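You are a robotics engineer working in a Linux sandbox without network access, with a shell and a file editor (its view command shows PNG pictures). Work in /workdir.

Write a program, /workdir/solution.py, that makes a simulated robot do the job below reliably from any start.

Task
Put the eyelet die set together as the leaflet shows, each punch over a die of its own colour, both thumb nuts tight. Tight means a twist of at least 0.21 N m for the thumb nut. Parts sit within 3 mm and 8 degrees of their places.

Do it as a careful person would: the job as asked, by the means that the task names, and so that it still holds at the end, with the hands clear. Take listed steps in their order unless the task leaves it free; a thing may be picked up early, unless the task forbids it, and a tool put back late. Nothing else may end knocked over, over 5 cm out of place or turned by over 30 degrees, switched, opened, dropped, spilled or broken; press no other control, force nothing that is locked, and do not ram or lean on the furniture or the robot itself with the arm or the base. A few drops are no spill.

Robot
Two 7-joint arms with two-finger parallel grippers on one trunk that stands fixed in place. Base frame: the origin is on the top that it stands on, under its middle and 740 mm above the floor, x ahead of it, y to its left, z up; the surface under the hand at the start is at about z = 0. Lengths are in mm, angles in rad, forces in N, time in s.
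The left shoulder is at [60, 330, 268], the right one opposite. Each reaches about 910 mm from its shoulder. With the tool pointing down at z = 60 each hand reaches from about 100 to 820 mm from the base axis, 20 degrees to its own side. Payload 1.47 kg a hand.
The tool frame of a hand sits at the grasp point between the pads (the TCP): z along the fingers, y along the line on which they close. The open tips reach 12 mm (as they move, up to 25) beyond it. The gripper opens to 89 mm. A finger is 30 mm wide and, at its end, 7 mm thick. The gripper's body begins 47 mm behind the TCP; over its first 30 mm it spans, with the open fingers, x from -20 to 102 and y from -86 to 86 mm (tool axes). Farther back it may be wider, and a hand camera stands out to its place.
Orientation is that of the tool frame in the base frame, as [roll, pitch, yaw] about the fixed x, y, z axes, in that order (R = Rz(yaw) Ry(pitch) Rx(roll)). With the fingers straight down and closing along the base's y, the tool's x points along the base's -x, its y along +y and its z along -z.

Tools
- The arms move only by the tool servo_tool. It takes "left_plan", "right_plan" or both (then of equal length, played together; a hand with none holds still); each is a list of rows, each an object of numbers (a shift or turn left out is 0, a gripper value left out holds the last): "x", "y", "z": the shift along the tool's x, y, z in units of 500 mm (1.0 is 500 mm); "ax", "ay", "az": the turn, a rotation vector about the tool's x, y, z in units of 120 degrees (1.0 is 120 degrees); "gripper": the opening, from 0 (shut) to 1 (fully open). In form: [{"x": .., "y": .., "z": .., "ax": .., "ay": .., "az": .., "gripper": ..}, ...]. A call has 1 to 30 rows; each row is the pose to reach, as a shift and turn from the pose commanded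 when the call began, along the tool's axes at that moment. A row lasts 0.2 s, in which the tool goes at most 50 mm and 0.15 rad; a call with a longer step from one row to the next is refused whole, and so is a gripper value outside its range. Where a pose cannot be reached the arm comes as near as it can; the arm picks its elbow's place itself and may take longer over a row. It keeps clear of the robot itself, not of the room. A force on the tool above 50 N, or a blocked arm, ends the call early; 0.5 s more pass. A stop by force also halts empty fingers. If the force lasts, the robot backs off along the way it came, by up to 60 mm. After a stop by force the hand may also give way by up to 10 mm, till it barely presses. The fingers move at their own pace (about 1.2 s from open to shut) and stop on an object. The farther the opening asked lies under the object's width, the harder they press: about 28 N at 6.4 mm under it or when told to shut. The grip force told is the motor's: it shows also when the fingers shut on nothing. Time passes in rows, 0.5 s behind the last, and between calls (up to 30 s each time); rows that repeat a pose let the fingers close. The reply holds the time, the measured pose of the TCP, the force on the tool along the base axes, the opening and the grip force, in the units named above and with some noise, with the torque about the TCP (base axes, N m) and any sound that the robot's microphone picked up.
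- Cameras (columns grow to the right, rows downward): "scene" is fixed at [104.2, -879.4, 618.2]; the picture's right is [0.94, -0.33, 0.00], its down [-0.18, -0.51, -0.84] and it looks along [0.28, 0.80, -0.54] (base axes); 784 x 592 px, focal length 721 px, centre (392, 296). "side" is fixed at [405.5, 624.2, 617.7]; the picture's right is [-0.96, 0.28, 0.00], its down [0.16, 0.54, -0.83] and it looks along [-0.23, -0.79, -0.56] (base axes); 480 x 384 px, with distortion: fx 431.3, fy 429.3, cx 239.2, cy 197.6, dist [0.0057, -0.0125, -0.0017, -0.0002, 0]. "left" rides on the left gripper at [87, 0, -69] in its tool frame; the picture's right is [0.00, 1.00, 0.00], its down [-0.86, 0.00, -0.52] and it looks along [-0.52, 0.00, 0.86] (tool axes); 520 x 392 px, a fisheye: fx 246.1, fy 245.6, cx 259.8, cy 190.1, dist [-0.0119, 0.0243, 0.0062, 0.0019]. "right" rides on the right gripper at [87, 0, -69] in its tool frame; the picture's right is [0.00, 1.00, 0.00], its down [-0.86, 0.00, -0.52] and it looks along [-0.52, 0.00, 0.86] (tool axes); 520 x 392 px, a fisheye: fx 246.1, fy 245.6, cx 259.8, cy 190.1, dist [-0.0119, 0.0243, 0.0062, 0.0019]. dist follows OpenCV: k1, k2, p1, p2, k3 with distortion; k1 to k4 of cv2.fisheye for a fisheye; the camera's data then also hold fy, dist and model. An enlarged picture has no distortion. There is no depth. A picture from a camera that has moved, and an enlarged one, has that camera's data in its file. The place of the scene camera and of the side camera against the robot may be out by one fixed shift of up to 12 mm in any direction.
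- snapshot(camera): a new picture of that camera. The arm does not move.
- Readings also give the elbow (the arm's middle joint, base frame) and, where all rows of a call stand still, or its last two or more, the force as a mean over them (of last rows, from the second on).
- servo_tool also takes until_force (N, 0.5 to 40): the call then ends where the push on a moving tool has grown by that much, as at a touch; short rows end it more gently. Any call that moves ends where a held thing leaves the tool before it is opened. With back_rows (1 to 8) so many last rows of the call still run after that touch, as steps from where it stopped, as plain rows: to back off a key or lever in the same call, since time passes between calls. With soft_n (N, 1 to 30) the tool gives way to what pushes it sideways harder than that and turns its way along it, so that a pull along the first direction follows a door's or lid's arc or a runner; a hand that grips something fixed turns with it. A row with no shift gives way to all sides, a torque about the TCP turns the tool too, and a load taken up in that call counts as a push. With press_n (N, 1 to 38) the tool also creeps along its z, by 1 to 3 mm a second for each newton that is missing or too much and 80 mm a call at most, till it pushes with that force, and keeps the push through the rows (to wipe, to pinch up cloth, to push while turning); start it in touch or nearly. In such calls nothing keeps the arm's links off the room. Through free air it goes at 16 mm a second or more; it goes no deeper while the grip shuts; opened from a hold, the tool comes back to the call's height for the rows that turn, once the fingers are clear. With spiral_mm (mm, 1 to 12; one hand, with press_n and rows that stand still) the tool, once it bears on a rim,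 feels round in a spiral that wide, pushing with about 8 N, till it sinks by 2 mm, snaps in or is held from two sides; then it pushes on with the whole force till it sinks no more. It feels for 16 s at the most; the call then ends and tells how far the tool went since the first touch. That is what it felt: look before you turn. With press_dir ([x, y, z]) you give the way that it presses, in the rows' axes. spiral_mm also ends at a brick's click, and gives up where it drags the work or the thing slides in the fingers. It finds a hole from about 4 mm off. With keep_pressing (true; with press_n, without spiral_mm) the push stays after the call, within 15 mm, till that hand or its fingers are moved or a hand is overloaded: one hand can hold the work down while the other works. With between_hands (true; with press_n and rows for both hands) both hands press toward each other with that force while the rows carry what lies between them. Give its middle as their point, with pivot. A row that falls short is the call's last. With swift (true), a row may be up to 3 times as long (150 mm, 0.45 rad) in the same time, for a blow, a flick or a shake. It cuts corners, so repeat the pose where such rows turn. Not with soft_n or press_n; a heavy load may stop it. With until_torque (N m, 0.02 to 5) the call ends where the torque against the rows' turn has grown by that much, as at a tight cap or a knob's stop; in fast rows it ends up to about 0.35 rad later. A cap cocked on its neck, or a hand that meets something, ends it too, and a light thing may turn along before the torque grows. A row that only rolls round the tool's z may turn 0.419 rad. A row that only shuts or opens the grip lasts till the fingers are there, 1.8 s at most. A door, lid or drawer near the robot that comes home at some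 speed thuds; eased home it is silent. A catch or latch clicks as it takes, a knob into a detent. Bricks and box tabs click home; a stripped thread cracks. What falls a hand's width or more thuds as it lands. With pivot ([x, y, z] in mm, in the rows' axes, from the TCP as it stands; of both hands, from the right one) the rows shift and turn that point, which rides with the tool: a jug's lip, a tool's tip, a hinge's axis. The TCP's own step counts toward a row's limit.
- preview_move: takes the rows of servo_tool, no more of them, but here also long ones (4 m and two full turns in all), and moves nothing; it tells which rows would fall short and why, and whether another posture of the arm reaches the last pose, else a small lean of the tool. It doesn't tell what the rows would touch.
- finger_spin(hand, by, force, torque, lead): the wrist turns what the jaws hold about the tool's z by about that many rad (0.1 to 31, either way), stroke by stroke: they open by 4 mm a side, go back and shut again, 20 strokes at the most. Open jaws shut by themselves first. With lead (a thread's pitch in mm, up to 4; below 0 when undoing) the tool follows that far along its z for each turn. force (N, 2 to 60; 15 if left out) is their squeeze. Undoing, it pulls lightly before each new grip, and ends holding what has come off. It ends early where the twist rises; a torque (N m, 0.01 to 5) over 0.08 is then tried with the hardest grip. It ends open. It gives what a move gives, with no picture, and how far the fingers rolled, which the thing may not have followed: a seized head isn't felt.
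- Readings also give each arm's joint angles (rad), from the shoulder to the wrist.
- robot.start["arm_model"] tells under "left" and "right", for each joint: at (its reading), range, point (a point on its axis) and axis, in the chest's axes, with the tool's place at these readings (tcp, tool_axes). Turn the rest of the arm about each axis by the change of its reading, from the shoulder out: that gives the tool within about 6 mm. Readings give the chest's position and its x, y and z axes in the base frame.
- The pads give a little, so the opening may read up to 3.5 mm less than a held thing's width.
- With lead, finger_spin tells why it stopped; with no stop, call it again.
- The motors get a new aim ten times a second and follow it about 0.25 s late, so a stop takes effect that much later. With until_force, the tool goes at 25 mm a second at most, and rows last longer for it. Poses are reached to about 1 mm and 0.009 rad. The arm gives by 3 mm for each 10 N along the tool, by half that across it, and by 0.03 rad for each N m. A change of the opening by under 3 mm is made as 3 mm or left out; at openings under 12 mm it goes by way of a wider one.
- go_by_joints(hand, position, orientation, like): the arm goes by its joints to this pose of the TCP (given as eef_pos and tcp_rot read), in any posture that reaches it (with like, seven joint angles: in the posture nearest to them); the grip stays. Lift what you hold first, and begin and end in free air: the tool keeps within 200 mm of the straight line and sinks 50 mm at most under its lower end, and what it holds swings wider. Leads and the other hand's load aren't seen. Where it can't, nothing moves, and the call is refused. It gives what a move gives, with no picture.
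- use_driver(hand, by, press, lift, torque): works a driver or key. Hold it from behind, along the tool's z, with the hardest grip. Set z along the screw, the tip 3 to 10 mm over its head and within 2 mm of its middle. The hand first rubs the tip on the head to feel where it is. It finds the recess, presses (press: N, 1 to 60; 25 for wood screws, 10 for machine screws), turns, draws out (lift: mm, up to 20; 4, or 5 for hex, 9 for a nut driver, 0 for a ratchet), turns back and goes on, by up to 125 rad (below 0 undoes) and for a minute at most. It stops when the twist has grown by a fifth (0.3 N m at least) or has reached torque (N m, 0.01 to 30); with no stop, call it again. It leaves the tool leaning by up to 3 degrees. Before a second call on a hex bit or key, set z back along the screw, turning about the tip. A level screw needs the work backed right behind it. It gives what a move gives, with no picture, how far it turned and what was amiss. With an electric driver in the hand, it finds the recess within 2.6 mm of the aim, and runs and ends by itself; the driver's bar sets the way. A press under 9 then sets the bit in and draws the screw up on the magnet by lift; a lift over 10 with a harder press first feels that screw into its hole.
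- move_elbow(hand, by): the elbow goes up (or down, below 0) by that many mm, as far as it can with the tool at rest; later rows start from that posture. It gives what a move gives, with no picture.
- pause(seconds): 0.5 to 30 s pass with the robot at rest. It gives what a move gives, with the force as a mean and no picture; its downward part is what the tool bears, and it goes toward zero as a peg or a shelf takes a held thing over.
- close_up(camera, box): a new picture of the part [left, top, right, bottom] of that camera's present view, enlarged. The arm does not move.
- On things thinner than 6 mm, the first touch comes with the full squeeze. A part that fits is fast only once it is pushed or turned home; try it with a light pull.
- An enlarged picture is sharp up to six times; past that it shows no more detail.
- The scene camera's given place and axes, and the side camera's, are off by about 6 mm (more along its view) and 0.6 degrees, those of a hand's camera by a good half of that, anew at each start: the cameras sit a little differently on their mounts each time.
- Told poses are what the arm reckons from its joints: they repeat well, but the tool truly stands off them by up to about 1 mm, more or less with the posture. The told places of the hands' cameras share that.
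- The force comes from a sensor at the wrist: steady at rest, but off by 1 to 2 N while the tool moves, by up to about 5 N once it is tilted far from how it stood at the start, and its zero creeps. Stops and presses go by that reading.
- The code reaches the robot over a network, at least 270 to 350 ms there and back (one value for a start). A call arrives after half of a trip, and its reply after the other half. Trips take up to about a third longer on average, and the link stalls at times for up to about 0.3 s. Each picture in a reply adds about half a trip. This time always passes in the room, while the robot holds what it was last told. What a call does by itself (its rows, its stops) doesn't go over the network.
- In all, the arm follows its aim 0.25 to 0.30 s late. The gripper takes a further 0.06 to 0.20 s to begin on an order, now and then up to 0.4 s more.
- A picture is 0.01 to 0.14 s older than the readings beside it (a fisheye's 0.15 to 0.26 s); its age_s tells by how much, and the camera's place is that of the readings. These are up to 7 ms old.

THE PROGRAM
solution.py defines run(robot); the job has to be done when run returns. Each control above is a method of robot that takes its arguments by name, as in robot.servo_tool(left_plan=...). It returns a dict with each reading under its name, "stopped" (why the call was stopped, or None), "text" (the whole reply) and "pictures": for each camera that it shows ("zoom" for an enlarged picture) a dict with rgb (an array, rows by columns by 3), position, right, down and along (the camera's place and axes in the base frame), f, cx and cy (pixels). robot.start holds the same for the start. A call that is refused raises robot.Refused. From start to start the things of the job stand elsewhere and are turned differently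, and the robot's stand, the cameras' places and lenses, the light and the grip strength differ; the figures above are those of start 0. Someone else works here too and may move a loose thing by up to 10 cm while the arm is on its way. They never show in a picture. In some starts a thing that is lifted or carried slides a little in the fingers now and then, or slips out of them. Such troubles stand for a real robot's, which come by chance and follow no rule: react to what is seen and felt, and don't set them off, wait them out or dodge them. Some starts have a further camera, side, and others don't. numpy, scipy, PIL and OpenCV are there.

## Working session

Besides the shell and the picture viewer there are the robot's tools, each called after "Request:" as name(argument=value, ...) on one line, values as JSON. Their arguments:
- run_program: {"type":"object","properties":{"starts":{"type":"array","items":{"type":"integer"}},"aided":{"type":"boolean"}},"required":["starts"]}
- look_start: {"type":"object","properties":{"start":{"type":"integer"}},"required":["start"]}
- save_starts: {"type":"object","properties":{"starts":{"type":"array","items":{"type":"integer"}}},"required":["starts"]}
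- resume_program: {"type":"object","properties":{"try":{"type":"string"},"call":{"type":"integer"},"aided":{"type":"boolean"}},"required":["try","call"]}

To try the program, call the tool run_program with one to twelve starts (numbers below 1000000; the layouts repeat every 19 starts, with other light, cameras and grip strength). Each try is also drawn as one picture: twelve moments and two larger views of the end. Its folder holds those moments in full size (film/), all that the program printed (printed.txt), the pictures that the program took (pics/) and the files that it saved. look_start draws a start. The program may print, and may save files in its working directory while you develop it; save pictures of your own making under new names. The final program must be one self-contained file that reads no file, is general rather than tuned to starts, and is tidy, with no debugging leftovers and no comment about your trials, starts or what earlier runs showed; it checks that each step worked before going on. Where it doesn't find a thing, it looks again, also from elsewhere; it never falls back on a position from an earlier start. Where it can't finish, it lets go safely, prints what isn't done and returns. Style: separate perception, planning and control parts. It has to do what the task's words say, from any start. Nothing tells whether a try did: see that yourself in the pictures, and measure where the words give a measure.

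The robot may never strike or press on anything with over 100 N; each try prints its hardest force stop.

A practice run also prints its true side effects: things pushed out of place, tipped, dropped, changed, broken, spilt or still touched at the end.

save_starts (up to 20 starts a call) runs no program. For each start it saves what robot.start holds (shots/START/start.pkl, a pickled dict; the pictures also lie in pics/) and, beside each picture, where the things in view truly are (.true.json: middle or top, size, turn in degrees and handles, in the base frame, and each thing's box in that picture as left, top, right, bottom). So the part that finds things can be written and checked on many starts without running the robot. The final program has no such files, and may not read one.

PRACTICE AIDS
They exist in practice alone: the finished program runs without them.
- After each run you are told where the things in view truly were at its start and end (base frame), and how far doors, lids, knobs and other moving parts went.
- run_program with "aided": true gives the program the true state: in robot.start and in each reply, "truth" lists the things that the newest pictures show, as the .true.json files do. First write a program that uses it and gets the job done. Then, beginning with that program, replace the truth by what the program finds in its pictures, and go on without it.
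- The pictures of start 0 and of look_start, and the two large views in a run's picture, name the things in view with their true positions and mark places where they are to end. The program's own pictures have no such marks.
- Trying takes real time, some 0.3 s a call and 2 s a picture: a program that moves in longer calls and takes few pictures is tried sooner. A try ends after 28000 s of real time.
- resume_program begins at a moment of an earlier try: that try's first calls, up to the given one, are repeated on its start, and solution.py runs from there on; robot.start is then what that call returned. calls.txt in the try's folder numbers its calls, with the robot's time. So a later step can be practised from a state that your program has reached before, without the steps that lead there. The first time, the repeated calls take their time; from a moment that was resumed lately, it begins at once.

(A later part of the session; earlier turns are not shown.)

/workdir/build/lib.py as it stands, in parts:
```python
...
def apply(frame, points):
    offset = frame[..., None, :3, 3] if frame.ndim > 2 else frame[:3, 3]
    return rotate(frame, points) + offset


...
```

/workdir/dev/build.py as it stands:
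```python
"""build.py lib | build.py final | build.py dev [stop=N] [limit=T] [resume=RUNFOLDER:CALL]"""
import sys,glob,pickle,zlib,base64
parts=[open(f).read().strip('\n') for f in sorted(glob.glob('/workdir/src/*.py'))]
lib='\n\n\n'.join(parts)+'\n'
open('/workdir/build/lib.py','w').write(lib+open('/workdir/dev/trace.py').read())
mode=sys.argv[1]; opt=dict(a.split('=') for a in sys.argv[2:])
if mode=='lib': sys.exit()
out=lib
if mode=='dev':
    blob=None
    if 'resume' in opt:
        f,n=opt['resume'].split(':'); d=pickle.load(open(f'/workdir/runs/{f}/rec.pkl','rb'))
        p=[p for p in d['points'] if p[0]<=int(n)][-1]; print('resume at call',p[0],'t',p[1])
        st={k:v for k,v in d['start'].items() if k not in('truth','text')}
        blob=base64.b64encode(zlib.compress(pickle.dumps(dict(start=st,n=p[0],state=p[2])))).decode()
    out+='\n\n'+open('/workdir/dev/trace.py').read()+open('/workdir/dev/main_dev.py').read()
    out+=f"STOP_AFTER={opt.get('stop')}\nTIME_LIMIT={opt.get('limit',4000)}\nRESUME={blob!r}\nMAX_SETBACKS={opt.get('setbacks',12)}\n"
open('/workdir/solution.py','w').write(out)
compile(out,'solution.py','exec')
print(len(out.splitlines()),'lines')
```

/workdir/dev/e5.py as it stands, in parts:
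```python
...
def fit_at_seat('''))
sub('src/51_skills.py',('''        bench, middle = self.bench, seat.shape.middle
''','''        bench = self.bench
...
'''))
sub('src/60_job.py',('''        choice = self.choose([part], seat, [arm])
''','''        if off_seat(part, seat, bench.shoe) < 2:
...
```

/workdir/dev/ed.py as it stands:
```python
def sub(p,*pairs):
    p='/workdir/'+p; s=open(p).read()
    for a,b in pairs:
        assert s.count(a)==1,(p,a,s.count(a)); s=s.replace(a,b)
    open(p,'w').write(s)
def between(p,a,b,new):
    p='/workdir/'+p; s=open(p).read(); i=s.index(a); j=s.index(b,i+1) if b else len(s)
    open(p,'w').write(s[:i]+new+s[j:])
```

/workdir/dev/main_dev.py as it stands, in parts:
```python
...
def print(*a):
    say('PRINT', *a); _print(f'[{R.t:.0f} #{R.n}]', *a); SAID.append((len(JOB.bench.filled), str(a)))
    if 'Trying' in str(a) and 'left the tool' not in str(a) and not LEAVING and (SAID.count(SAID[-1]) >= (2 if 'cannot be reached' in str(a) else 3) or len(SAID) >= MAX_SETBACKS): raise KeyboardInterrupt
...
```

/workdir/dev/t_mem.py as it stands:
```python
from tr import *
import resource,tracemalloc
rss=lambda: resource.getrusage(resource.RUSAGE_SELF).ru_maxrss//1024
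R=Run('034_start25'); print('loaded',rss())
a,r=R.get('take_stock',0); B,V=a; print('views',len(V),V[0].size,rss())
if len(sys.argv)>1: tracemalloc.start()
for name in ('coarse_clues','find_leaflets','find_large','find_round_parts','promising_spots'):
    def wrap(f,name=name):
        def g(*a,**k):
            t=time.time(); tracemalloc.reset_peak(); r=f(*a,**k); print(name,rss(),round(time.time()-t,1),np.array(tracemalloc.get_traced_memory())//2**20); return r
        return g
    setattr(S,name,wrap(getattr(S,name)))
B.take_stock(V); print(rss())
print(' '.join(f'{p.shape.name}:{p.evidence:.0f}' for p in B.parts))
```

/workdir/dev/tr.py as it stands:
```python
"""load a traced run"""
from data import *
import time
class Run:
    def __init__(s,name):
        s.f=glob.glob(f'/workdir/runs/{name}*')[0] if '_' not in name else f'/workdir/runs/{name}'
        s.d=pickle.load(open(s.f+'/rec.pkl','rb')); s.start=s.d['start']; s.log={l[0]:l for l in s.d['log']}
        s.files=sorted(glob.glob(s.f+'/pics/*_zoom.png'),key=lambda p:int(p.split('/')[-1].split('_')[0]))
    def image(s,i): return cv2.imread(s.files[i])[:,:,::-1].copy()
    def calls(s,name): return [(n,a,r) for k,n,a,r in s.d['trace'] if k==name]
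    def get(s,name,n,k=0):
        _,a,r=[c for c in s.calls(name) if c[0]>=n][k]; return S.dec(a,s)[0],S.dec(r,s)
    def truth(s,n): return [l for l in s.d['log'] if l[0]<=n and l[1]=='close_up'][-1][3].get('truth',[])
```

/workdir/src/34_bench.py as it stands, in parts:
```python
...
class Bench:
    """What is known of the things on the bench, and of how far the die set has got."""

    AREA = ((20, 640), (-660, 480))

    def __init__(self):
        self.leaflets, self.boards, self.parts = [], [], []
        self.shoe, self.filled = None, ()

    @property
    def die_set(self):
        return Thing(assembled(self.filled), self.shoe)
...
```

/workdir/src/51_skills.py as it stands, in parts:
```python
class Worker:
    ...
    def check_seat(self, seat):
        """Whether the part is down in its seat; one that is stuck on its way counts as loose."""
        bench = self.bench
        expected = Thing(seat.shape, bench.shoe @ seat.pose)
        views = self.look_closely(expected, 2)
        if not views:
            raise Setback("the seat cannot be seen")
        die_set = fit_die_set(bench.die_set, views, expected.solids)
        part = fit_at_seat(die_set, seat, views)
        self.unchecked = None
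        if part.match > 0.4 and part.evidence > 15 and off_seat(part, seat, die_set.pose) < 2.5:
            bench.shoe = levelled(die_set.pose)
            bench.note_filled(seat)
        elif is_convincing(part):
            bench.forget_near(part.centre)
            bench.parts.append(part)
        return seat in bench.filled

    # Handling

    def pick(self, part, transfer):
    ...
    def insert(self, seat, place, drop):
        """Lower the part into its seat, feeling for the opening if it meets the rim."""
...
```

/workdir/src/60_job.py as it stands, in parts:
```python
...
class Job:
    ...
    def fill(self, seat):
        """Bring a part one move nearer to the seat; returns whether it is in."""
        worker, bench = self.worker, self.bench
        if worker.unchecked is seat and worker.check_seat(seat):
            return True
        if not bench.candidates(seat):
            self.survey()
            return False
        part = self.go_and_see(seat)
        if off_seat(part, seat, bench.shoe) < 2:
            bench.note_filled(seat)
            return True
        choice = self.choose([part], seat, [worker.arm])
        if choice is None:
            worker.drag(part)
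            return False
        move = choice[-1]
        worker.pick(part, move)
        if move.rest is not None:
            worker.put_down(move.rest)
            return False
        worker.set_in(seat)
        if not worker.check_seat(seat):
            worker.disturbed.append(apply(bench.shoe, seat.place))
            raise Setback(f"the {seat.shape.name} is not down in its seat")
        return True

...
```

```bash
cd /workdir && cat > /tmp/e.py <<'E'
import sys; sys.path.insert(0,'/workdir/dev')
from ed import *
sub('src/51_skills.py',
('''            bench.parts.append(part)
        return seat in bench.filled
''','''            bench.parts.append(part)
        else:
            self.disturbed.append(expected.centre)
        return seat in bench.filled
'''))
sub('src/60_job.py',
('''            worker.disturbed.append(apply(bench.shoe, seat.place))
''',''))
E
python3 /tmp/e.py; python3 dev/build.py lib; cd dev; cat > t_a.py <<'E'
from tr import *
for run,a,b,name in (('034_start27',86,106,'eyelet die'),('034_start25',374,396,'eyelet punch'),('034_start30',142,161,'hook die')):
    R=Run(run); print(run)
    for n in range(a,b):
        _,nm,kw,r=R.log[n]
        side='left' if 'left_plan' in kw or kw.get('hand')=='left' or kw.get('camera')=='left' else 'right'
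        print(' ',n,nm,r.get('t'),r.get(side+'_eef_pos'),r.get(side+'_finger_gap'),[(t['centre'],t.get('tilt')) for t in r.get('truth',[]) if t['name']==name])
E
python3 t_a.py
```

```text
034_start27
  86 close_up None None None [([177.0, 354.0, 13.0], 0), ([104.0, 51.0, 13.0], 0)]
  87 servo_tool 206.6 [96.2, 21.5, 175.5] 88.8 [([177.0, 354.0, 13.0], 0), ([104.0, 51.0, 13.0], 0)]
  88 close_up None None None [([177.0, 354.0, 13.0], 0), ([104.0, 51.0, 13.0], 0)]
  89 servo_tool 209.8 [156.5, 20.3, 168.0] 88.8 [([177.0, 354.0, 13.0], 0), ([104.0, 51.0, 13.0], 0)]
  90 close_up None None None [([177.0, 354.0, 13.0], 0), ([104.0, 51.0, 13.0], 0)]
  91 servo_tool 219.9 [156.3, 20.1, 168.0] 33.7 [([177.0, 354.0, 13.0], 0), ([104.0, 51.0, 13.0], 0)]
  92 servo_tool 222.8 [109.1, 50.3, 167.1] 33.7 [([177.0, 354.0, 13.0], 0), ([104.0, 51.0, 13.0], 0)]
  93 close_up None None None [([177.0, 354.0, 13.0], 0), ([104.0, 51.0, 13.0], 0)]
  94 servo_tool 230.1 [108.9, 50.1, 35.1] 33.7 [([177.0, 354.0, 13.0], 0), ([17.0, 75.0, 13.0], 0)]
  95 servo_tool 231.9 [108.9, 50.2, 35.3] 0.0 [([177.0, 354.0, 13.0], 0), ([17.0, 75.0, 13.0], 0)]
  96 servo_tool 233.9 [108.9, 50.2, 35.2] 34.0 [([177.0, 354.0, 13.0], 0), ([17.0, 75.0, 13.0], 0)]
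  97 servo_tool 236.9 [109.1, 49.7, 159.9] 34.0 [([177.0, 354.0, 13.0], 0), ([17.0, 75.0, 13.0], 0)]
  98 servo_tool 239.4 [127.8, 85.8, 292.3] 34.0 [([177.0, 354.0, 13.0], 0), ([17.0, 75.0, 13.0], 0)]
  99 close_up None None None [([177.0, 354.0, 13.0], 0), ([17.0, 75.0, 13.0], 0)]
  100 servo_tool 242.2 [122.8, -9.0, 291.6] 34.0 [([177.0, 354.0, 13.0], 0), ([17.0, 75.0, 13.0], 0)]
  101 close_up None None None [([177.0, 354.0, 13.0], 0), ([17.0, 75.0, 13.0], 0)]
  102 servo_tool 244.9 [79.0, -35.0, 298.5] 34.0 [([177.0, 354.0, 13.0], 0), ([17.0, 75.0, 13.0], 0)]
  103 close_up None None None [([177.0, 354.0, 13.0], 0), ([17.0, 75.0, 13.0], 0)]
  104 servo_tool 247.6 [93.3, 64.2, 294.3] 34.0 [([177.0, 354.0, 13.0], 0), ([17.0, 75.0, 13.0], 0)]
  105 close_up None None None [([177.0, 354.0, 13.0], 0), ([17.0, 75.0, 13.0], 0)]
034_start25
  374 servo_tool 1018.4 [401.2, 61.1, 161.1] 24.9 [([201.0, -178.0, 68.0], 0), ([378.0, 134.0, 12.0], 99)]
  375 close_up None None None [([201.0, -178.0, 68.0], 0), ([378.0, 134.0, 12.0], 99)]
  376 servo_tool 1022.0 [414.1, 66.0, 159.5] 24.9 [([201.0, -178.0, 68.0], 0), ([378.0, 134.0, 12.0], 99)]
  377 close_up None None None [([201.0, -178.0, 68.0], 0), ([378.0, 134.0, 12.0], 99)]
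  378 servo_tool 1026.0 [370.8, 142.9, 179.6] 24.9 [([201.0, -178.0, 68.0], 0), ([378.0, 134.0, 12.0], 99)]
  379 close_up None None None [([201.0, -178.0, 68.0], 0), ([378.0, 134.0, 12.0], 99)]
  380 servo_tool 1034.2 [370.8, 142.6, 179.4] 24.9 [([201.0, -178.0, 68.0], 0), ([378.0, 134.0, 12.0], 99)]
  381 servo_tool 1037.7 [361.9, 145.7, 172.5] 24.9 [([201.0, -178.0, 68.0], 0), ([378.0, 134.0, 12.0], 99)]
  382 close_up None None None [([201.0, -178.0, 68.0], 0), ([378.0, 134.0, 12.0], 99)]
  383 servo_tool 1045.2 [363.1, 145.1, 40.9] 24.9 [([201.0, -178.0, 68.0], 0), ([378.0, 134.0, 12.0], 99)]
  384 servo_tool 1047.2 [364.6, 147.1, 44.0] 0.0 [([201.0, -178.0, 68.0], 0), ([378.0, 138.0, 19.0], 122)]
  385 servo_tool 1049.3 [364.6, 147.0, 44.2] 26.0 [([201.0, -178.0, 68.0], 0), ([393.0, 145.0, 7.0], 81)]
  386 servo_tool 1052.2 [363.3, 145.6, 155.8] 26.0 [([201.0, -178.0, 68.0], 0), ([393.0, 145.0, 7.0], 81)]
  387 servo_tool 1053.5 [363.4, 145.8, 155.6] 26.0 [([201.0, -178.0, 68.0], 0), ([393.0, 145.0, 7.0], 81)]
  388 servo_tool 1054.9 [363.4, 145.8, 155.6] 26.0 [([201.0, -178.0, 68.0], 0), ([393.0, 145.0, 7.0], 81)]
  389 servo_tool 1056.1 [363.4, 145.8, 155.6] 26.0 [([201.0, -178.0, 68.0], 0), ([393.0, 145.0, 7.0], 81)]
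  390 servo_tool 1058.4 [390.8, 144.7, 292.7] 26.0 [([201.0, -178.0, 68.0], 0), ([393.0, 145.0, 7.0], 81)]
  391 close_up None None None [([201.0, -178.0, 68.0], 0), ([393.0, 145.0, 7.0], 81)]
  392 servo_tool 1061.2 [375.8, 47.2, 291.1] 26.0 [([201.0, -178.0, 68.0], 0), ([393.0, 145.0, 7.0], 81)]
  393 close_up None None None [([201.0, -178.0, 68.0], 0), ([393.0, 145.0, 7.0], 81)]
  394 servo_tool 1064.2 [255.6, 46.4, 293.0] 26.0 [([201.0, -178.0, 68.0], 0), ([393.0, 145.0, 7.0], 81)]
  395 close_up None None None [([201.0, -178.0, 68.0], 0), ([393.0, 145.0, 7.0], 81)]
034_start30
  142 close_up None None None [([326.0, -130.0, 11.0], 0), ([498.0, 226.0, 11.0], 0)]
  143 servo_tool 370.7 [487.7, 273.7, 171.2] 26.3 [([326.0, -130.0, 11.0], 0), ([498.0, 226.0, 11.0], 0)]
  144 close_up None None None [([326.0, -130.0, 11.0], 0), ([498.0, 226.0, 11.0], 0)]
  145 servo_tool 374.9 [486.3, 287.9, 164.6] 26.3 [([326.0, -130.0, 11.0], 0), ([498.0, 226.0, 11.0], 0)]
  146 close_up None None None [([326.0, -130.0, 11.0], 0), ([498.0, 226.0, 11.0], 0)]
  147 servo_tool 381.2 [486.6, 287.9, 165.1] 33.5 [([326.0, -130.0, 11.0], 0), ([498.0, 226.0, 11.0], 0)]
  148 servo_tool 383.3 [498.8, 225.1, 168.7] 33.5 [([326.0, -130.0, 11.0], 0), ([498.0, 226.0, 11.0], 0)]
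  149 close_up None None None [([326.0, -130.0, 11.0], 0), ([498.0, 226.0, 11.0], 0)]
  150 servo_tool 391.0 [498.5, 224.9, 35.3] 33.5 [([326.0, -130.0, 11.0], 0), ([530.0, 286.0, 11.0], 0)]
  151 servo_tool 393.0 [498.6, 224.8, 35.5] 0.0 [([326.0, -130.0, 11.0], 0), ([530.0, 286.0, 11.0], 0)]
  152 servo_tool 394.9 [498.6, 224.8, 35.5] 33.8 [([326.0, -130.0, 11.0], 0), ([530.0, 286.0, 11.0], 0)]
  153 servo_tool 397.9 [498.0, 225.4, 157.1] 33.8 [([326.0, -130.0, 11.0], 0), ([530.0, 286.0, 11.0], 0)]
  154 servo_tool 401.7 [532.2, 347.2, 291.9] 33.8 [([326.0, -130.0, 11.0], 0), ([530.0, 286.0, 11.0], 0)]
  155 close_up None None None [([326.0, -130.0, 11.0], 0), ([530.0, 286.0, 11.0], 0)]
  156 go_by_joints 404.6 [438.4, 232.8, 291.9] 33.8 [([326.0, -130.0, 11.0], 0), ([530.0, 286.0, 11.0], 0)]
  157 servo_tool 405.9 [439.7, 232.8, 291.8] 33.8 [([326.0, -130.0, 11.0], 0), ([530.0, 286.0, 11.0], 0)]
  158 close_up None None None [([326.0, -130.0, 11.0], 0), ([530.0, 286.0, 11.0], 0)]
  159 servo_tool 408.7 [412.5, 347.9, 292.3] 33.8 [([326.0, -130.0, 11.0], 0), ([530.0, 286.0, 11.0], 0)]
  160 close_up None None None [([326.0, -130.0, 11.0], 0), ([530.0, 286.0, 11.0], 0)]
```

```bash
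cd /workdir && for f in runs/02[4-9]_*/log.txt runs/03*/log.txt; do awk -v f=$(basename $(dirname $f)) '/FILL/{p=$5" "$6} /Trying again/{ $1="";$3="";$4="";$5="";$6=""; print f, p, "|", substr($0,1,110)}' $f; done | grep -v "no clear way\|cannot be seen well" | head -80; sed -n 150,273p src/20_shapes.py
```

```text
025_start4  |  #67     the arm fell short
025_start4 eyelet die |  #240     stopped in row 10 (left hand): the held thing left the tool; the commanded pose is now the measured 
025_start4 eyelet die |  #242     the arm fell short
025_start4 eyelet die |  #243     the arm fell short
026_start0 hook die |  #158     held like this, the hook die cannot go to its seat
026_start0 hook die |  #205     the hook die cannot be gripped where it lies
026_start0 hook die |  #211     the hook die cannot be gripped where it lies
026_start0 hook die |  #217     the hook die cannot be gripped where it lies
026_start0 hook die |  #223     the hook die cannot be gripped where it lies
026_start0 hook die |  #229     the hook die cannot be gripped where it lies
026_start0 hook die |  #235     the hook die cannot be gripped where it lies
026_start0 hook die |  #241     the hook die cannot be gripped where it lies
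026_start0 hook die |  #247     the hook die cannot be gripped where it lies
026_start0 hook die |  #253     the hook die cannot be gripped where it lies
026_start0 hook die |  #259     the hook die cannot be gripped where it lies
026_start0 hook die |  #265     the hook die cannot be gripped where it lies
026_start0 hook die |  #272     the hook die cannot be gripped where it lies
026_start0 hook die |  #278     the hook die cannot be gripped where it lies
026_start0 hook die |  #284     the hook die cannot be gripped where it lies
026_start0 hook die |  #290     the hook die cannot be gripped where it lies
026_start0 hook die |  #296     the hook die cannot be gripped where it lies
026_start0 hook die |  #302     the hook die cannot be gripped where it lies
026_start0 hook die |  #308     the hook die cannot be gripped where it lies
026_start0 hook die |  #314     the hook die cannot be gripped where it lies
026_start0 hook die |  #320     the hook die cannot be gripped where it lies
026_start18 punch holder |  #355     the die set is not where it was
026_start18 punch holder |  #415     the punch holder does not go in
026_start18 punch holder |  #476     the punch holder does not go in
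026_start18 punch holder |  #504     the die set is not where it was
026_start18 punch holder |  #519     there is no punch holder where one was expected
026_start18 punch holder |  #580     the punch holder does not go in
026_start18 punch holder |  #611     the die set is not where it was
026_start18 punch holder |  #639     the die set is not where it was
026_start18 punch holder |  #700     the punch holder does not go in
026_start18 punch holder |  #736     the punch holder is not down in its seat
026_start18 punch holder |  #750     the punch holder cannot be gripped where it lies
026_start18 punch holder |  #756     the punch holder cannot be gripped where it lies
026_start18 punch holder |  #762     the punch holder cannot be gripped where it lies
026_start18 punch holder |  #768     the punch holder cannot be gripped where it lies
026_start18 punch holder |  #774     the punch holder cannot be gripped where it lies
026_start18 punch holder |  #780     the punch holder cannot be gripped where it lies
026_start18 punch holder |  #787     the punch holder cannot be gripped where it lies
026_start18 punch holder |  #793     the punch holder cannot be gripped where it lies
026_start18 punch holder |  #799     the punch holder cannot be gripped where it lies
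026_start18 punch holder |  #805     the punch holder cannot be gripped where it lies
026_start2 eyelet die |  #101     the arm fell short
026_start2 eyelet die |  #121     held like this, the eyelet die cannot go to its seat
026_start2 eyelet die |  #141     held like this, the eyelet die cannot go to its seat
026_start2 eyelet die |  #161     held like this, the eyelet die cannot go to its seat
026_start2 eyelet die |  #181     held like this, the eyelet die cannot go to its seat
026_start2 eyelet die |  #201     held like this, the eyelet die cannot go to its seat
026_start2 eyelet die |  #225     the arm fell short
026_start2 eyelet die |  #245     held like this, the eyelet die cannot go to its seat
026_start2 eyelet die |  #269     the arm fell short
026_start2 eyelet die |  #275     the arm fell short
026_start2 eyelet die |  #281     the arm fell short
026_start2 eyelet die |  #287     the arm fell short
026_start2 eyelet die |  #293     the arm fell short
026_start2 eyelet die |  #299     the arm fell short
026_start2 eyelet die |  #305     the arm fell short
026_start2 eyelet die |  #311     the arm fell short
026_start2 eyelet die |  #317     the arm fell short
026_start2 eyelet die |  #323     the arm fell short
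026_start2 eyelet die |  #329     the arm fell short
026_start2 eyelet die |  #335     the arm fell short
026_start2 eyelet die |  #341     the arm fell short
026_start2 eyelet die |  #347     the arm fell short
026_start2 eyelet die |  #353     the arm fell short
026_start2 eyelet die |  #359     the arm fell short
026_start2 eyelet die |  #365     the arm fell short
026_start2 eyelet die |  #371     the arm fell short
026_start2 eyelet die |  #377     the arm fell short
026_start2 eyelet die |  #383     the arm fell short
026_start2 eyelet die |  #389     the arm fell short
026_start2 eyelet die |  #395     the arm fell short
026_start2 eyelet die |  #401     the arm fell short
026_start2 eyelet die |  #407     the arm fell short
026_start2 eyelet die |  #413     the arm fell short
026_start2 eyelet die |  #419     the arm fell short
026_start2 eyelet die |  #425     the arm fell short
    return turned(name, colour, [(radius, 0), (radius, height)],
                  grid([radius, bore], [0, height]), (0, height), bore)


def plate(name, colour, length, width, height, holes):
    """A flat part with (x, y, radius) holes."""
    body = box((-length / 2, length / 2), (-width / 2, width / 2), (0, height))
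    core = grid(np.linspace(-0.45, 0.45, 14) * length, np.array([-0.3, 0.0, 0.3]) * width, [height])
    for x, y, radius in holes:
        core = core[norm(core[:, :2] - [x, y]) > radius + 2]
    edges = np.vstack([top_edges(body)] + [rim(radius, height, x, y) for x, y, radius in holes])
    return Shape(name, colour, [body], edges, core, slabs=[body], grip_width=width,
                 grip_span=(0, height))


def board(name, length, width, rails, holes=()):
    """A wooden board with rails given by their spans, and (x, y, radius, z) holes in the rails."""
    solids = [box((-length / 2, length / 2), (-width / 2, width / 2), (0, 9), floor=True)]
    solids += [box(*spans, floor=True) for spans in rails]
    edges = [top_edges(solid) for solid in solids] + [rim(r, z, x, y) for x, y, r, z in holes]
    core = grid(np.linspace(-0.46, 0.46, 7) * length, np.linspace(-0.46, 0.46, 7) * width, [9])
    return Shape(name, "wood", solids, np.vstack(edges), core,
                 holes=[(*hole[:3], 9) for hole in holes])


HOLES, POSTS, ROW = (-39, -13, 13, 39), (-75, 75), -2.5
PINS, PIN_ROW = (-34, 34), 32.5


def die_shoe():
    shoe = plate("die shoe", "slate", 200, 95, 20, [(x, ROW, 6.3) for x in HOLES])
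    for x in POSTS:
        shoe.solids += [cylinder(8, (20, 103), x, ROW), cylinder(4, (103, 120.5), x, ROW)]
        shoe.mantles += [(x, ROW, 8, 30, 8, 101), (x, ROW, 4, 106, 4, 119)]
        shoe.edges = np.vstack([shoe.edges, rim(3.2, 120.5, x, ROW)])
    for x in PINS:
        shoe.solids.append(cylinder(3, (20, 31), x, PIN_ROW))
        shoe.edges = np.vstack([shoe.edges, rim(2.6, 31, x, PIN_ROW)])
    return shoe


def heel_board():
    """The board with the heels, where the things of the job next door begin."""
    rails = [((x - 16, x + 16), (-80, 80), (9, 20)) for x in (-46, 46)]
    shape = board("heel board", 178, 178, rails)
    for x, y in grid([-46, 46], [-46, 46]):
        shape.solids.append(box((x - 28, x + 28), (y - 32, y + 32), (18, 28)))
        shape.edges = np.vstack([shape.edges, rim(2.8, 26, x, y - 14), rim(2.8, 26, x, y + 14)])
        shape.core = shape.core[np.abs(shape.core[:, :2] - [x, y]).max(1) > 29]
    return shape


def leaflet(width=425.0, length=312.0):
    """A leaflet on its stand, leaning back along x from its lower edge."""
    face = turn(Y, -np.pi / 3)
    sheet = box((0, length), (-width / 2, width / 2), (-3, 1.5)).moved(face)
    stand = box((8, 200), (-width / 2, width / 2), (0, 3))
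    core = grid([6], np.linspace(-0.48, 0.48, 16) * width, [1])
    return Shape("leaflet", "paper", [sheet, stand], top_edges(sheet, 8.0), apply(face, core))


DIE_BODY, DIE_RIMS = [(5.9, 0), (5.9, 10), (10, 10), (10, 22)], [(5.4, 0), (10, 10), (9.7, 22)]
PUNCH_HEAD, PUNCH_RIMS = [(4.95, 32), (9, 32), (9, 44)], [(9, 32), (8.7, 44)]
EYELET_DIE = turned("eyelet die", "silver", DIE_BODY + [(3.5, 22), (2, 26)],
                    DIE_RIMS + [(3.5, 22), (1.9, 26)], (10, 22))
HOOK_DIE = turned("hook die", "gold", DIE_BODY + [(7.5, 22), (7.5, 24)],
                  DIE_RIMS + [(7.5, 24), (5, 24)], (10, 22))
EYELET_PUNCH = turned("eyelet punch", "silver", [(1, 0), (4.95, 7)] + PUNCH_HEAD,
                      PUNCH_RIMS, (32, 44))
HOOK_PUNCH = turned("hook punch", "gold", [(3.5, 0), (4.95, 1.8)] + PUNCH_HEAD,
                    PUNCH_RIMS + [(4, 0.5)], (32, 44))
SPRING = sleeve("spring", "red", 13.5, 8.6, 44)
COLLAR = sleeve("collar", "white", 13, 8.4, 10)
NUT = sleeve("thumb nut", "black", 14.75, 4.3, 15)
FENCE = plate("edge fence", "green", 110, 14, 16, [(x, 0, 3.5) for x in PINS])
STRIKER = plate("striker plate", "black", 190, 42, 8, [(x, 0, 8.7) for x in POSTS])
HOLDER = plate("punch holder", "blue", 190, 42, 14,
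               [(x, 0, 8.3) for x in POSTS] + [(x, 0, 5.2) for x in HOLES[:3]])
SHOE, HEEL_BOARD, LEAFLET = die_shoe(), heel_board(), leaflet()
RACK = board("plate rack", 208, 188, [((x - 6, x + 6), (-88, 88), (9, 21)) for x in (-45, 45)])
TOOL_BOARD = board("tool board", 208, 188,
                   [((-96, -66), (-88, 88), (9, 19)), ((-43, -13), (-88, 88), (9, 33))],
                   [(x, y, radius, z) for x, radius, z in ((-81, 6.3, 19), (-28, 5.3, 33))
                    for y in (-66, -22, 22, 66)])
PUNCHES, PLATES = (EYELET_PUNCH, HOOK_PUNCH), (HOLDER, STRIKER, FENCE)
ROUND_PARTS = (EYELET_DIE, HOOK_DIE, *PUNCHES, SPRING, COLLAR, NUT)


@dataclass(frozen=True)
class Seat:
    """Where a part belongs, in the shoe's frame.

    Its foot meets the hole or the post at the entry height.  It may be let go from any of the
    drops above its place, the first being the best.
    """

    shape: Shape
    place: tuple
    entry: float
    drops: tuple

    @property
    def pose(self):
        return shift(*self.place)

    @property
    def depth(self):
        return self.entry - self.place[2]


def row_of_seats(shapes, xs, y, z, entry, drops):
    return tuple(Seat(shape, (x, y, z), entry, drops) for shape, x in zip(shapes, xs))


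STEPS = (
    row_of_seats([EYELET_DIE] * 2 + [HOOK_DIE] * 2, HOLES, ROW, 10, 20, (0.3, 2, 4, 5.5)),
    row_of_seats([FENCE], [0], PIN_ROW, 20, 31, (0.3, 3)),
    row_of_seats([SPRING] * 2, POSTS, ROW, 20, 120.5, (0.5, 8, 16, 26, 40)),
    row_of_seats([HOLDER], [0], ROW, 64, 120.5, (0.3, 3)),
    row_of_seats([EYELET_PUNCH] * 2 + [HOOK_PUNCH] * 2, HOLES, ROW, 46, 78, (0.5, 4, 8, 13, 18, 22)),
    row_of_seats([STRIKER], [0], ROW, 90, 120.5, (0.3, 3)),
    row_of_seats([COLLAR] * 2, POSTS, ROW, 98, 120.5, (0.3, 3, 6)),
    row_of_seats([NUT] * 2, POSTS, ROW, 114.5, 120.5, (-2,)),
)
```

```bash
cd /workdir && for f in runs/02[6-9]_*/log.txt runs/03*/log.txt; do awk -v f=$(basename $(dirname $f)) '/FILL/{p=$5" "$6} /Trying again/ && /left the tool|not in the hand/{print f, p, $2}' $f; done | tr '\n' ';'; echo; for f in runs/03[34]*/log.txt; do echo -n "$(basename $(dirname $f)): "; grep -c "FILL" $f; done | tr '\n' ' '; sed -n 1,64p src/25_robot_model.py
```

```text
026_start9 eyelet die #149;026_start9 hook die #245;032_start4 eyelet die #128;032_start4 eyelet die #171;032_start4 hook die #284;033_start1 eyelet punch #365;033_start16 hook die #153;033_start16 thumb nut #746;
033_start1: 22 033_start16: 23 033_start4: 18 033_start9: 17 034_start19: 0 034_start22: 0 034_start24: 0 034_start25: 21 034_start26: 0 034_start27: 21 034_start29: 18 034_start30: 13 034_start31: 0 034_start33: 0 034_start34: 0 034_start37: 0 CAMERA = shift(87, 0, -69) @ turn(Y, -0.543) @ turn(Z, np.pi / 2)
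FULL_GAP = 88.0
PAD_HALF_WIDTH, PAD_LENGTH = 16.0, 41.0


def tip_reach(gap):
    """How far the finger tips stand beyond the grasp point; the fingers swing on 55 mm links."""
    return np.sqrt(55.0 ** 2 - (gap / 2 - 9) ** 2) - 30


def gripper_at(tool, gap):
    """The solids of the gripper that stand in its own camera's sight."""
    tip, face = tip_reach(gap), gap / 2
    solids = [box((-24, 31), (-56, 56), (-120, -46))]
    for side in (-1, 1):
        pad, back, links = np.sort(side * (face + np.array([[0, 6.5], [6.5, 17], [0, 45]])))
        solids += [box((-PAD_HALF_WIDTH, PAD_HALF_WIDTH), pad, (tip - PAD_LENGTH, tip)),
                   box((-9, 9), back, (tip - 55, tip - 8)),
                   box((-16, 16), links, (-60, tip - PAD_LENGTH))]
    return [solid.moved(tool) for solid in solids]


def hand_spheres(gap):
    """Rows of x, y, z and radius that cover the gripper and its camera in the tool frame."""
    tip, face = tip_reach(gap), gap / 2
    joint = np.array([0, face + 10.5, tip - 47.5])
    knuckle = [0, np.interp(gap, [0, 27, 45, 88], [47, 61, 68, 81]),
               np.interp(gap, [0, 27, 45, 88], [-45, -51, -56, -75])]
    inner_link = np.linspace(joint, [0, 15, -60], 3)[:, None] + np.outer([-9, 0, 9], X)
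    mirrored = [
        (grid([-16, -8, 0, 8, 16], [face, face + 6.5], [tip]), 0.0),
        (grid(np.linspace(-13, 13, 5), [face + 3.25], tip - np.r_[3.25, 10, 18, 27, 37]), 3.25),
        (grid([-4, 4], [face + 9.5], tip - np.arange(12, 45, 8)), 4.5),
        (inner_link.reshape(-1, 3), 7.0),
        (np.linspace(joint, knuckle, 4)[1:], 8.5),
        (np.linspace(knuckle, [0, 45, -92], 3)[1:], 10.0),
        (grid([-11, 3, 17], [8, 25, 42], [-59]), 12.5),
        (grid([1], [0.1, 24], [-84, -108]), 32.0),
        (grid([0], [16], [-132, -156]), 38.0),
        (grid([-48], [9], [-91, -103, -115]), 12.0),
        (np.array([[81, 7, -80], [95, 7, -75], [105, 7, -90], [91, 7, -97]]), 9.0),
    ]
    central = [
        (np.linspace([38, 0, -128], [80, 0, -96], 4), 15.0),
        (grid([0], [0], [-180, -210, -240]), 45.0),
        (np.array([[0, -42, -175]]), 17.0),
    ]
    parts = mirrored + [(points * [1, -1, 1], radius) for points, radius in mirrored] + central
    spheres = np.vstack([np.c_[points, np.full(len(points), radius)] for points, radius in parts])
    spheres[:, 3] += 0.03 * np.clip(-20 - spheres[:, 2], 0, 200)
    return spheres


TABLE = box((-60, 900), (-1200, 1200), (-100, 0), floor=True)
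WALL = box((690, 900), (-1200, 1200), (0, 1000))
MAST = [cylinder(48, (0, 100)), box((-115, 80), (-26, 26), (95, 124)),
        bar((15, 0, 120), (-60, 0, 700), 26)]
TRUNK = MAST + [cylinder(radius, z, 60, y) for y in (-330, 330)
                for radius, z in ((66, (0, 14)), (52, (0, 330)))]
SHOULDERS = [cylinder(radius, z, 60, y) for y in (-330, 330)
             for radius, z in ((66, (90, 190)), (85, (190, 620)))]
BACKDROP = box((0, 200), (-900, 900), (0, 312)).moved(shift(x=490) @ turn(Y, np.pi / 6))
HEADROOM = box((-60, 900), (-1200, 1200), (-100, 110), floor=True)
TRAVEL_HEIGHT = 132.0
```

```bash
cd /workdir/dev && cat > t_a.py <<'E'
from tr import *
import re
for run,n in [('026_start9',149),('026_start9',245),('032_start4',128),('032_start4',171),('032_start4',284),('033_start1',365),('033_start16',153),('033_start16',746)]:
    R=Run(run); out=[]
    for k in range(n-8,n+1):
        _,nm,kw,r=R.log[k]
        if nm=='close_up' or not isinstance(r,dict): continue
        side='left' if 'left_plan' in kw or kw.get('hand')=='left' else 'right'
        out.append(f"t{r['t']:.0f} {np.round(r[side+'_eef_pos']).astype(int)} g{r[side+'_finger_gap']:.0f}"+('*' if r['stopped'] else ''))
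    print(run,n,' | '.join(out[-5:]))
E
python3 t_a.py; cd ..; grep -h "fit_in_hand" runs/03[34]*/log.txt | awk '{ match($0,/moved\[[^]]*\]/); s=substr($0,RSTART+6,RLENGTH-7); split(s,a," "); d=sqrt(a[1]^2+a[2]^2+a[3]^2); if (d>2.5) print $5,substr($6,1,6),s}' | tr '\n' ';'; tail -qn1 runs/03[34]*/printed.txt | grep filled
```

```text
026_start9 149 t318 [624 193 168] g34 | t324 [624 192  35] g34 | t326 [624 192  36] g20 | t329 [624 192 169] g20 | t335 [ 294 -171  260] g0*
026_start9 245 t599 [380 -45 168] g34 | t606 [380 -45  36] g34 | t607 [380 -46  36] g20 | t611 [380 -46 169] g20 | t613 [ 323 -120  168] g0*
032_start4 128 t241 [507   2 179] g34 | t243 [502   6 168] g34 | t250 [503   6  36] g34 | t251 [503   6  36] g20 | t255 [503   5 168] g0*
032_start4 171 t390 [138  31 164] g34 | t394 [162 -45 162] g34 | t401 [162 -43  30] g34 | t403 [162 -43  30] g20 | t406 [162 -43 100] g0*
032_start4 284 t669 [216 -77 168] g34 | t676 [215 -77  36] g34 | t678 [215 -77  36] g20 | t682 [215 -77 169] g12 | t682 [214 -77 168] g0*
033_start1 365 t796 [322  30 176] g49 | t806 [322  31 176] g26 | t807 [369  41 173] g26 | t814 [369  40  48] g26 | t816 [369  40  51] g0*
033_start16 153 t321 [403 -22 166] g33 | t323 [363 -75 168] g33 | t330 [363 -75  35] g33 | t332 [363 -75  35] g20 | t335 [364 -74 110] g0*
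033_start16 746 t1652 [160 -85 160] g43 | t1658 [160 -85  27] g43 | t1660 [160 -85  27] g30 | t1664 [160 -86 159] g30 | t1666 [ 175 -107  161] g0*
eyelet die[78 -2.43 -0.2   1.18;edge fence[ -0.67 -0.07  3.57;thumb nut[ -2.49 -0.13  0.74;eyelet punch[ -2.9  -0.1   2.79;hook punch[ -0.09 -0.09  3.16;eyelet punch[ -4.65  0.19  3.99;eyelet punch[ -4.49  0.23  3.79;eyelet punch[ -3.21  0.16  3.06;eyelet punch[ -3.47  0.21  3.78;filled 17 tight 2 t 1967.2 calls 906 cpu 428 real 2283
filled 17 tight 2 t 2139.3 calls 990 cpu 526 real 2494
filled 17 tight 2 t 1849.5 calls 937 cpu 303 real 2265
filled 17 tight 2 t 1620.2 calls 817 cpu 278 real 1947
filled 17 tight 2 t 2210.4 calls 880 cpu 435 real 3654
filled 17 tight 2 t 2025.6 calls 850 cpu 425 real 3539
filled 17 tight 2 t 2003.5 calls 833 cpu 370 real 3448
filled 9 tight 0 t 1104.9 calls 422 cpu 322 real 2059
```

View /workdir/start0/pics/000_scene.png

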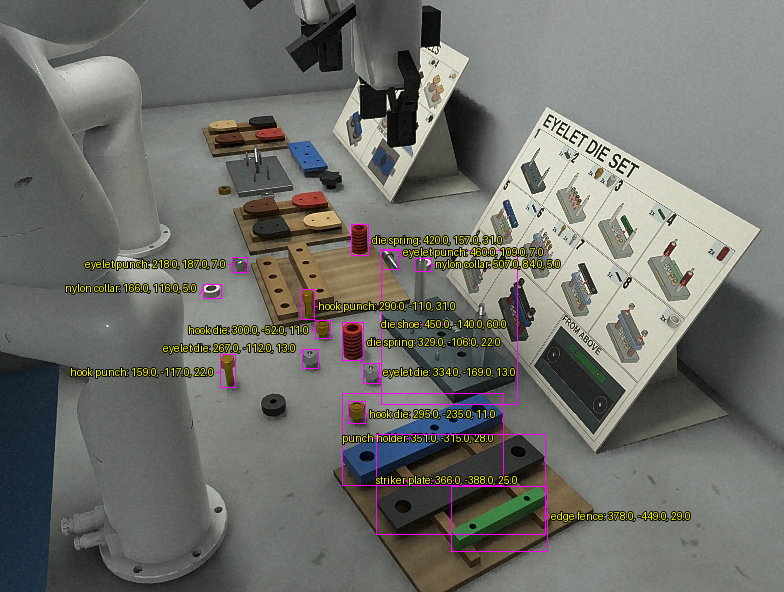

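```bash
cd /workdir && sed -i 's/AREA = ((20, 640), (-660, 480))/AREA = ((-10, 640), (-660, 480))/' src/34_bench.py && python3 dev/build.py dev && cd dev && python3 t_mem.py | tail -2
```

```text
2747 lines
577
punch holder:1632 striker plate:1141 edge fence:800 spring:474 thumb nut:467 spring:430 collar:387 collar:320 hook die:261 hook die:240 eyelet punch:231 eyelet punch:224 eyelet die:175 thumb nut:173 hook punch:159 eyelet die:140 hook punch:115 collar:77 thumb nut:36 thumb nut:33 eyelet punch:32 collar:22 thumb nut:21 eyelet punch:17 thumb nut:16
```

Request:
run_program(starts=[38,41,43,45,49], aided=true)

```text
start 38: the program ran to its end; ended at 1936 s after 907 calls; force stops 0; side effects: none; picture: runs/036_start38/film.png
truly, at the start (base frame, mm): die shoe middle [450.0, -141.0, 60.0], turned 98.0 degrees; eyelet die middle [334.0, -169.0, 13.0], turned 76.0 degrees; eyelet punch middle [460.0, 109.0, 7.0], turned -173.0 degrees; eyelet die middle [267.0, -112.0, 13.0], turned -117.0 degrees; eyelet punch middle [218.0, 187.0, 7.0], turned 11.0 degrees; hook die middle [300.0, -52.0, 11.0], turned 175.0 degrees; hook punch middle [159.0, -117.0, 22.0], turned 124.0 degrees; hook die middle [295.0, -235.0, 11.0], turned -29.0 degrees; hook punch middle [290.0, -11.0, 31.0], turned -87.0 degrees; die spring middle [420.0, 157.0, 31.0], turned 75.0 degrees; nylon collar middle [507.0, 84.0, 5.0], turned 79.0 degrees; die spring middle [328.0, -106.0, 22.0], turned 6.0 degrees; nylon collar middle [166.0, 116.0, 5.0], turned -137.0 degrees; punch holder middle [351.0, -316.0, 28.0], turned -168.0 degrees; striker plate middle [366.0, -388.0, 25.0], turned -168.0 degrees; edge fence middle [378.0, -449.0, 29.0], turned -168.0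 degrees
truly, at the end (base frame, mm): die shoe middle [450.0, -140.0, 60.0], turned 98.0 degrees; eyelet die middle [454.0, -153.0, 23.0], turned -155.0 degrees; eyelet punch middle [459.0, -178.0, 68.0], turned 57.0 degrees; eyelet die middle [458.0, -178.0, 23.0], turned -10.0 degrees; eyelet punch middle [455.0, -152.0, 68.0], turned -18.0 degrees; hook die middle [447.0, -102.0, 21.0], turned 111.0 degrees; hook punch middle [447.0, -101.0, 68.0], turned -166.0 degrees; hook die middle [450.0, -127.0, 21.0], turned 157.0 degrees; hook punch middle [451.0, -126.0, 68.0], turned 160.0 degrees; die spring middle [464.0, -214.0, 42.0], turned 41.0 degrees; nylon collar middle [463.0, -214.0, 103.0], turned 54.0 degrees; die spring middle [442.0, -65.0, 42.0], turned 99.0 degrees; nylon collar middle [442.0, -66.0, 103.0], turned -178.0 degrees; punch holder middle [453.0, -140.0, 71.0], turned 98.0 degrees; striker plate middle [452.0, -139.0, 94.0], turned -82.0 degrees; edge fence middle [418.0, -145.0, 28.0], turned -82.0 degrees
[518 #243] Trying again: stopped in row 10 (right hand): the held thing left the tool; the commanded pose is now the measured one
[711 #326] Trying again: stopped in row 8 (right hand): the held thing left the tool; the commanded pose is now the measured one
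[981 #431] Trying again: the fingers did not get a good hold of the eyelet punch
filled 17 tight 2 t 1935.7 calls 907 cpu 398 real 2869

start 41: the program ran to its end; ended at 1328 s after 659 calls; force stops 0; side effects: none; picture: runs/036_start41/film.png
truly, at the start (base frame, mm): die shoe middle [291.0, -216.0, 60.0], turned -85.0 degrees; eyelet die middle [120.0, 114.0, 13.0], turned -100.0 degrees; eyelet punch middle [440.0, 4.0, 7.0], turned 44.0 degrees; eyelet die middle [396.0, -167.0, 13.0], turned 158.0 degrees; eyelet punch middle [165.0, 7.0, 7.0], turned -15.0 degrees; hook die middle [170.0, -293.0, 11.0], turned -3.0 degrees; hook punch middle [514.0, 71.0, 22.0], turned -31.0 degrees; hook die middle [93.0, -119.0, 11.0], turned 152.0 degrees; hook punch middle [402.0, -255.0, 22.0], turned -174.0 degrees; die spring middle [108.0, 174.0, 22.0], turned 87.0 degrees; nylon collar middle [45.0, -172.0, 5.0], turned -158.0 degrees; die spring middle [310.0, -28.0, 31.0], turned 157.0 degrees; nylon collar middle [140.0, -91.0, 5.0], turned -88.0 degrees; punch holder middle [307.0, -364.0, 28.0], turned 179.0 degrees; striker plate middle [306.0, -438.0, 25.0], turned 179.0 degrees; edge fence middle [305.0, -500.0, 29.0], turned 179.0 degrees
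truly, at the end (base frame, mm): die shoe middle [291.0, -216.0, 60.0], turned -85.0 degrees; eyelet die middle [288.0, -203.0, 23.0], turned -100.0 degrees; eyelet punch middle [440.0, 4.0, 7.0], turned 44.0 degrees; eyelet die middle [285.0, -177.0, 23.0], turned 99.0 degrees; eyelet punch middle [165.0, 7.0, 7.0], turned -15.0 degrees; hook die middle [390.0, -113.0, 26.0], turned -66.0 degrees; hook punch middle [514.0, 71.0, 22.0], turned -31.0 degrees; hook die middle [290.0, -229.0, 21.0], turned 69.0 degrees; hook punch middle [402.0, -255.0, 22.0], turned -174.0 degrees; die spring middle [108.0, 174.0, 22.0], turned 87.0 degrees; nylon collar middle [45.0, -172.0, 5.0], turned -158.0 degrees; die spring middle [310.0, -28.0, 31.0], turned 157.0 degrees; nylon collar middle [140.0, -91.0, 5.0], turned -88.0 degrees; punch holder middle [307.0, -364.0, 28.0], turned 179.0 degrees; striker plate middle [306.0, -438.0, 25.0], turned 179.0 degrees; edge fence middle [305.0, -500.0, 29.0], turned 179.0 degrees
[436 #188] Trying again: held like this, the hook die cannot go to its seat
[470 #204] Trying again: there is no hook die to be seen where one was expected
filled 3 tight 0 t 1327.3 calls 659 cpu 895 real 2288

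start 43: the program ran to its end; ended at 1923 s after 920 calls; force stops 0; side effects: none; picture: runs/036_start43/film.png
truly, at the start (base frame, mm): die shoe middle [151.0, -132.0, 60.0], turned 0.0 degrees; eyelet die middle [434.0, 128.0, 22.0], turned 166.0 degrees; eyelet punch middle [413.0, 246.0, 7.0], turned 61.0 degrees; eyelet die middle [352.0, 117.0, 22.0], turned -162.0 degrees; eyelet punch middle [165.0, 167.0, 7.0], turned 137.0 degrees; hook die middle [485.0, -85.0, 11.0], turned -123.0 degrees; hook punch middle [442.0, -50.0, 22.0], turned 137.0 degrees; hook die middle [331.0, 234.0, 11.0], turned 87.0 degrees; hook punch middle [476.0, 33.0, 22.0], turned 99.0 degrees; die spring middle [112.0, 0.0, 22.0], turned 156.0 degrees; nylon collar middle [323.0, -6.0, 5.0], turned -88.0 degrees; die spring middle [487.0, -26.0, 22.0], turned -102.0 degrees; nylon collar middle [292.0, -94.0, 5.0], turned -77.0 degrees; punch holder middle [327.0, -281.0, 28.0], turned 158.0 degrees; striker plate middle [300.0, -350.0, 25.0], turned 158.0 degrees; edge fence middle [278.0, -408.0, 29.0], turned 158.0 degrees
truly, at the end (base frame, mm): die shoe middle [155.0, -132.0, 60.0], turned 0.0 degrees; eyelet die middle [116.0, -134.0, 23.0], turned 162.0 degrees; eyelet punch middle [142.0, -134.0, 68.0], turned -147.0 degrees; eyelet die middle [142.0, -135.0, 23.0], turned -126.0 degrees; eyelet punch middle [116.0, -135.0, 68.0], turned -77.0 degrees; hook die middle [194.0, -135.0, 21.0], turned 115.0 degrees; hook punch middle [194.0, -135.0, 68.0], turned 129.0 degrees; hook die middle [168.0, -134.0, 21.0], turned 53.0 degrees; hook punch middle [168.0, -135.0, 68.0], turned 158.0 degrees; die spring middle [81.0, -135.0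, 42.0], turned -152.0 degrees; nylon collar middle [80.0, -134.0, 103.0], turned -1.0 degrees; die spring middle [229.0, -134.0, 42.0], turned -88.0 degrees; nylon collar middle [230.0, -135.0, 103.0], turned -81.0 degrees; punch holder middle [155.0, -135.0, 71.0], turned 0.0 degrees; striker plate middle [155.0, -134.0, 94.0], turned 180.0 degrees; edge fence middle [155.0, -100.0, 28.0], turned -180.0 degrees
[411 #193] Trying again: the hook die is not down in its seat
[1125 #523] Trying again: the striker plate does not go in
filled 17 tight 2 t 1923.2 calls 920 cpu 322 real 2807

start 45: the program ran to its end; ended at 2301 s after 1105 calls; force stops 0; side effects: none; picture: runs/036_start45/film.png
truly, at the start (base frame, mm): die shoe middle [347.0, -116.0, 60.0], turned -85.0 degrees; eyelet die middle [440.0, -18.0, 13.0], turned -31.0 degrees; eyelet punch middle [242.0, -21.0, 7.0], turned -137.0 degrees; eyelet die middle [413.0, 92.0, 22.0], turned 56.0 degrees; eyelet punch middle [455.0, 142.0, 12.0], turned -70.0 degrees; hook die middle [169.0, 16.0, 11.0], turned 64.0 degrees; hook punch middle [296.0, 14.0, 22.0], turned 91.0 degrees; hook die middle [174.0, 159.0, 11.0], turned -23.0 degrees; hook punch middle [493.0, -59.0, 22.0], turned -43.0 degrees; die spring middle [134.0, 214.0, 22.0], turned -110.0 degrees; nylon collar middle [555.0, 190.0, 5.0], turned -64.0 degrees; die spring middle [478.0, 218.0, 13.0], turned -89.0 degrees; nylon collar middle [385.0, 226.0, 14.0], turned 64.0 degrees; punch holder middle [280.0, -305.0, 28.0], turned 165.0 degrees; striker plate middle [261.0, -376.0, 25.0], turned 165.0 degrees; edge fence middle [245.0, -436.0, 29.0], turned 165.0 degrees
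truly, at the end (base frame, mm): die shoe middle [348.0, -119.0, 60.0], turned -85.0 degrees; eyelet die middle [345.0, -107.0, 23.0], turned -75.0 degrees; eyelet punch middle [342.0, -80.0, 68.0], turned -131.0 degrees; eyelet die middle [342.0, -80.0, 23.0], turned -36.0 degrees; eyelet punch middle [345.0, -106.0, 68.0], turned 38.0 degrees; hook die middle [347.0, -132.0, 21.0], turned 20.0 degrees; hook punch middle [349.0, -158.0, 68.0], turned 90.0 degrees; hook die middle [349.0, -159.0, 21.0], turned 115.0 degrees; hook punch middle [347.0, -132.0, 68.0], turned -95.0 degrees; die spring middle [352.0, -194.0, 42.0], turned -153.0 degrees; nylon collar middle [352.0, -194.0, 103.0], turned -50.0 degrees; die spring middle [340.0, -45.0, 42.0], turned 4.0 degrees; nylon collar middle [340.0, -45.0, 103.0], turned 50.0 degrees; punch holder middle [346.0, -119.0, 71.0], turned -85.0 degrees; striker plate middle [346.0, -120.0, 94.0], turned -85.0 degrees; edge fence middle [381.0, -116.0, 28.0], turned -85.0 degrees
[334 #164] Trying again: the fingers did not get a good hold of the hook die
[822 #390] Trying again: the punch holder does not go in
[976 #460] Trying again: stopped in row 8 (right hand): the held thing left the tool; the commanded pose is now the measured one
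[1491 #683] Trying again: stopped in row 11 (left hand): the held thing left the tool; the commanded pose is now the measured one
[1706 #797] Trying again: the thumb nut does not go in
filled 17 tight 2 t 2301.2 calls 1105 cpu 443 real 3339

start 49: the program ran to its end; ended at 1478 s after 580 calls; force stops 0; side effects: none; picture: runs/036_start49/film.png
truly, at the start (base frame, mm): die shoe middle [339.0, -29.0, 60.0], turned -167.0 degrees; eyelet die middle [355.0, 147.0, 22.0], turned -97.0 degrees; eyelet punch middle [481.0, -1.0, 7.0], turned 45.0 degrees; eyelet die middle [182.0, 44.0, 13.0], turned 177.0 degrees; eyelet punch middle [453.0, 304.0, 7.0], turned -107.0 degrees; hook die middle [326.0, -130.0, 11.0], turned -16.0 degrees; hook punch middle [216.0, 271.0, 7.0], turned 79.0 degrees; hook die middle [498.0, 226.0, 11.0], turned 104.0 degrees; hook punch middle [191.0, 290.0, 22.0], turned -116.0 degrees; die spring middle [557.0, 263.0, 22.0], turned 106.0 degrees; nylon collar middle [168.0, 151.0, 5.0], turned -137.0 degrees; die spring middle [339.0, 49.0, 13.0], turned -1.0 degrees; nylon collar middle [189.0, -17.0, 5.0], turned 152.0 degrees; punch holder middle [331.0, -213.0, 28.0], turned -179.0 degrees; striker plate middle [332.0, -287.0, 25.0], turned -179.0 degrees; edge fence middle [332.0, -349.0, 29.0], turned -179.0 degrees
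truly, at the end (base frame, mm): die shoe middle [339.0, -29.0, 60.0], turned -167.0 degrees; eyelet die middle [351.0, -24.0, 23.0], turned -164.0 degrees; eyelet punch middle [376.0, -19.0, 68.0], turned 22.0 degrees; eyelet die middle [377.0, -18.0, 23.0], turned 106.0 degrees; eyelet punch middle [350.0, -24.0, 68.0], turned 113.0 degrees; hook die middle [300.0, -35.0, 21.0], turned -88.0 degrees; hook punch middle [353.0, 46.0, 8.0], turned 67.0 degrees; hook die middle [325.0, -30.0, 21.0], turned -127.0 degrees; hook punch middle [325.0, -30.0, 68.0], turned 122.0 degrees; die spring middle [411.0, -11.0, 42.0], turned 72.0 degrees; nylon collar middle [168.0, 151.0, 5.0], turned -137.0 degrees; die spring middle [265.0, -43.0, 42.0], turned 177.0 degrees; nylon collar middle [189.0, -17.0, 5.0], turned 152.0 degrees; punch holder middle [338.0, -27.0, 71.0], turned -167.0 degrees; striker plate middle [332.0, -287.0, 25.0], turned -179.0 degrees; edge fence middle [346.0, -61.0, 28.0], turned -167.0 degrees
[256 #125] Trying again: stopped in row 9 (left hand): the held thing left the tool; the commanded pose is now the measured one
[1284 #530] Trying again: stopped in row 15 (left hand): the held thing left the tool; the commanded pose is now the measured one
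[1404 #573] Trying again: the hook punch cannot be reached where it lies
[1444 #579] Trying again: the hook punch cannot be reached where it lies
[1444 #579] dev stop
filled 11 tight 0 t 1477.7 calls 580 cpu 628 real 2254
```

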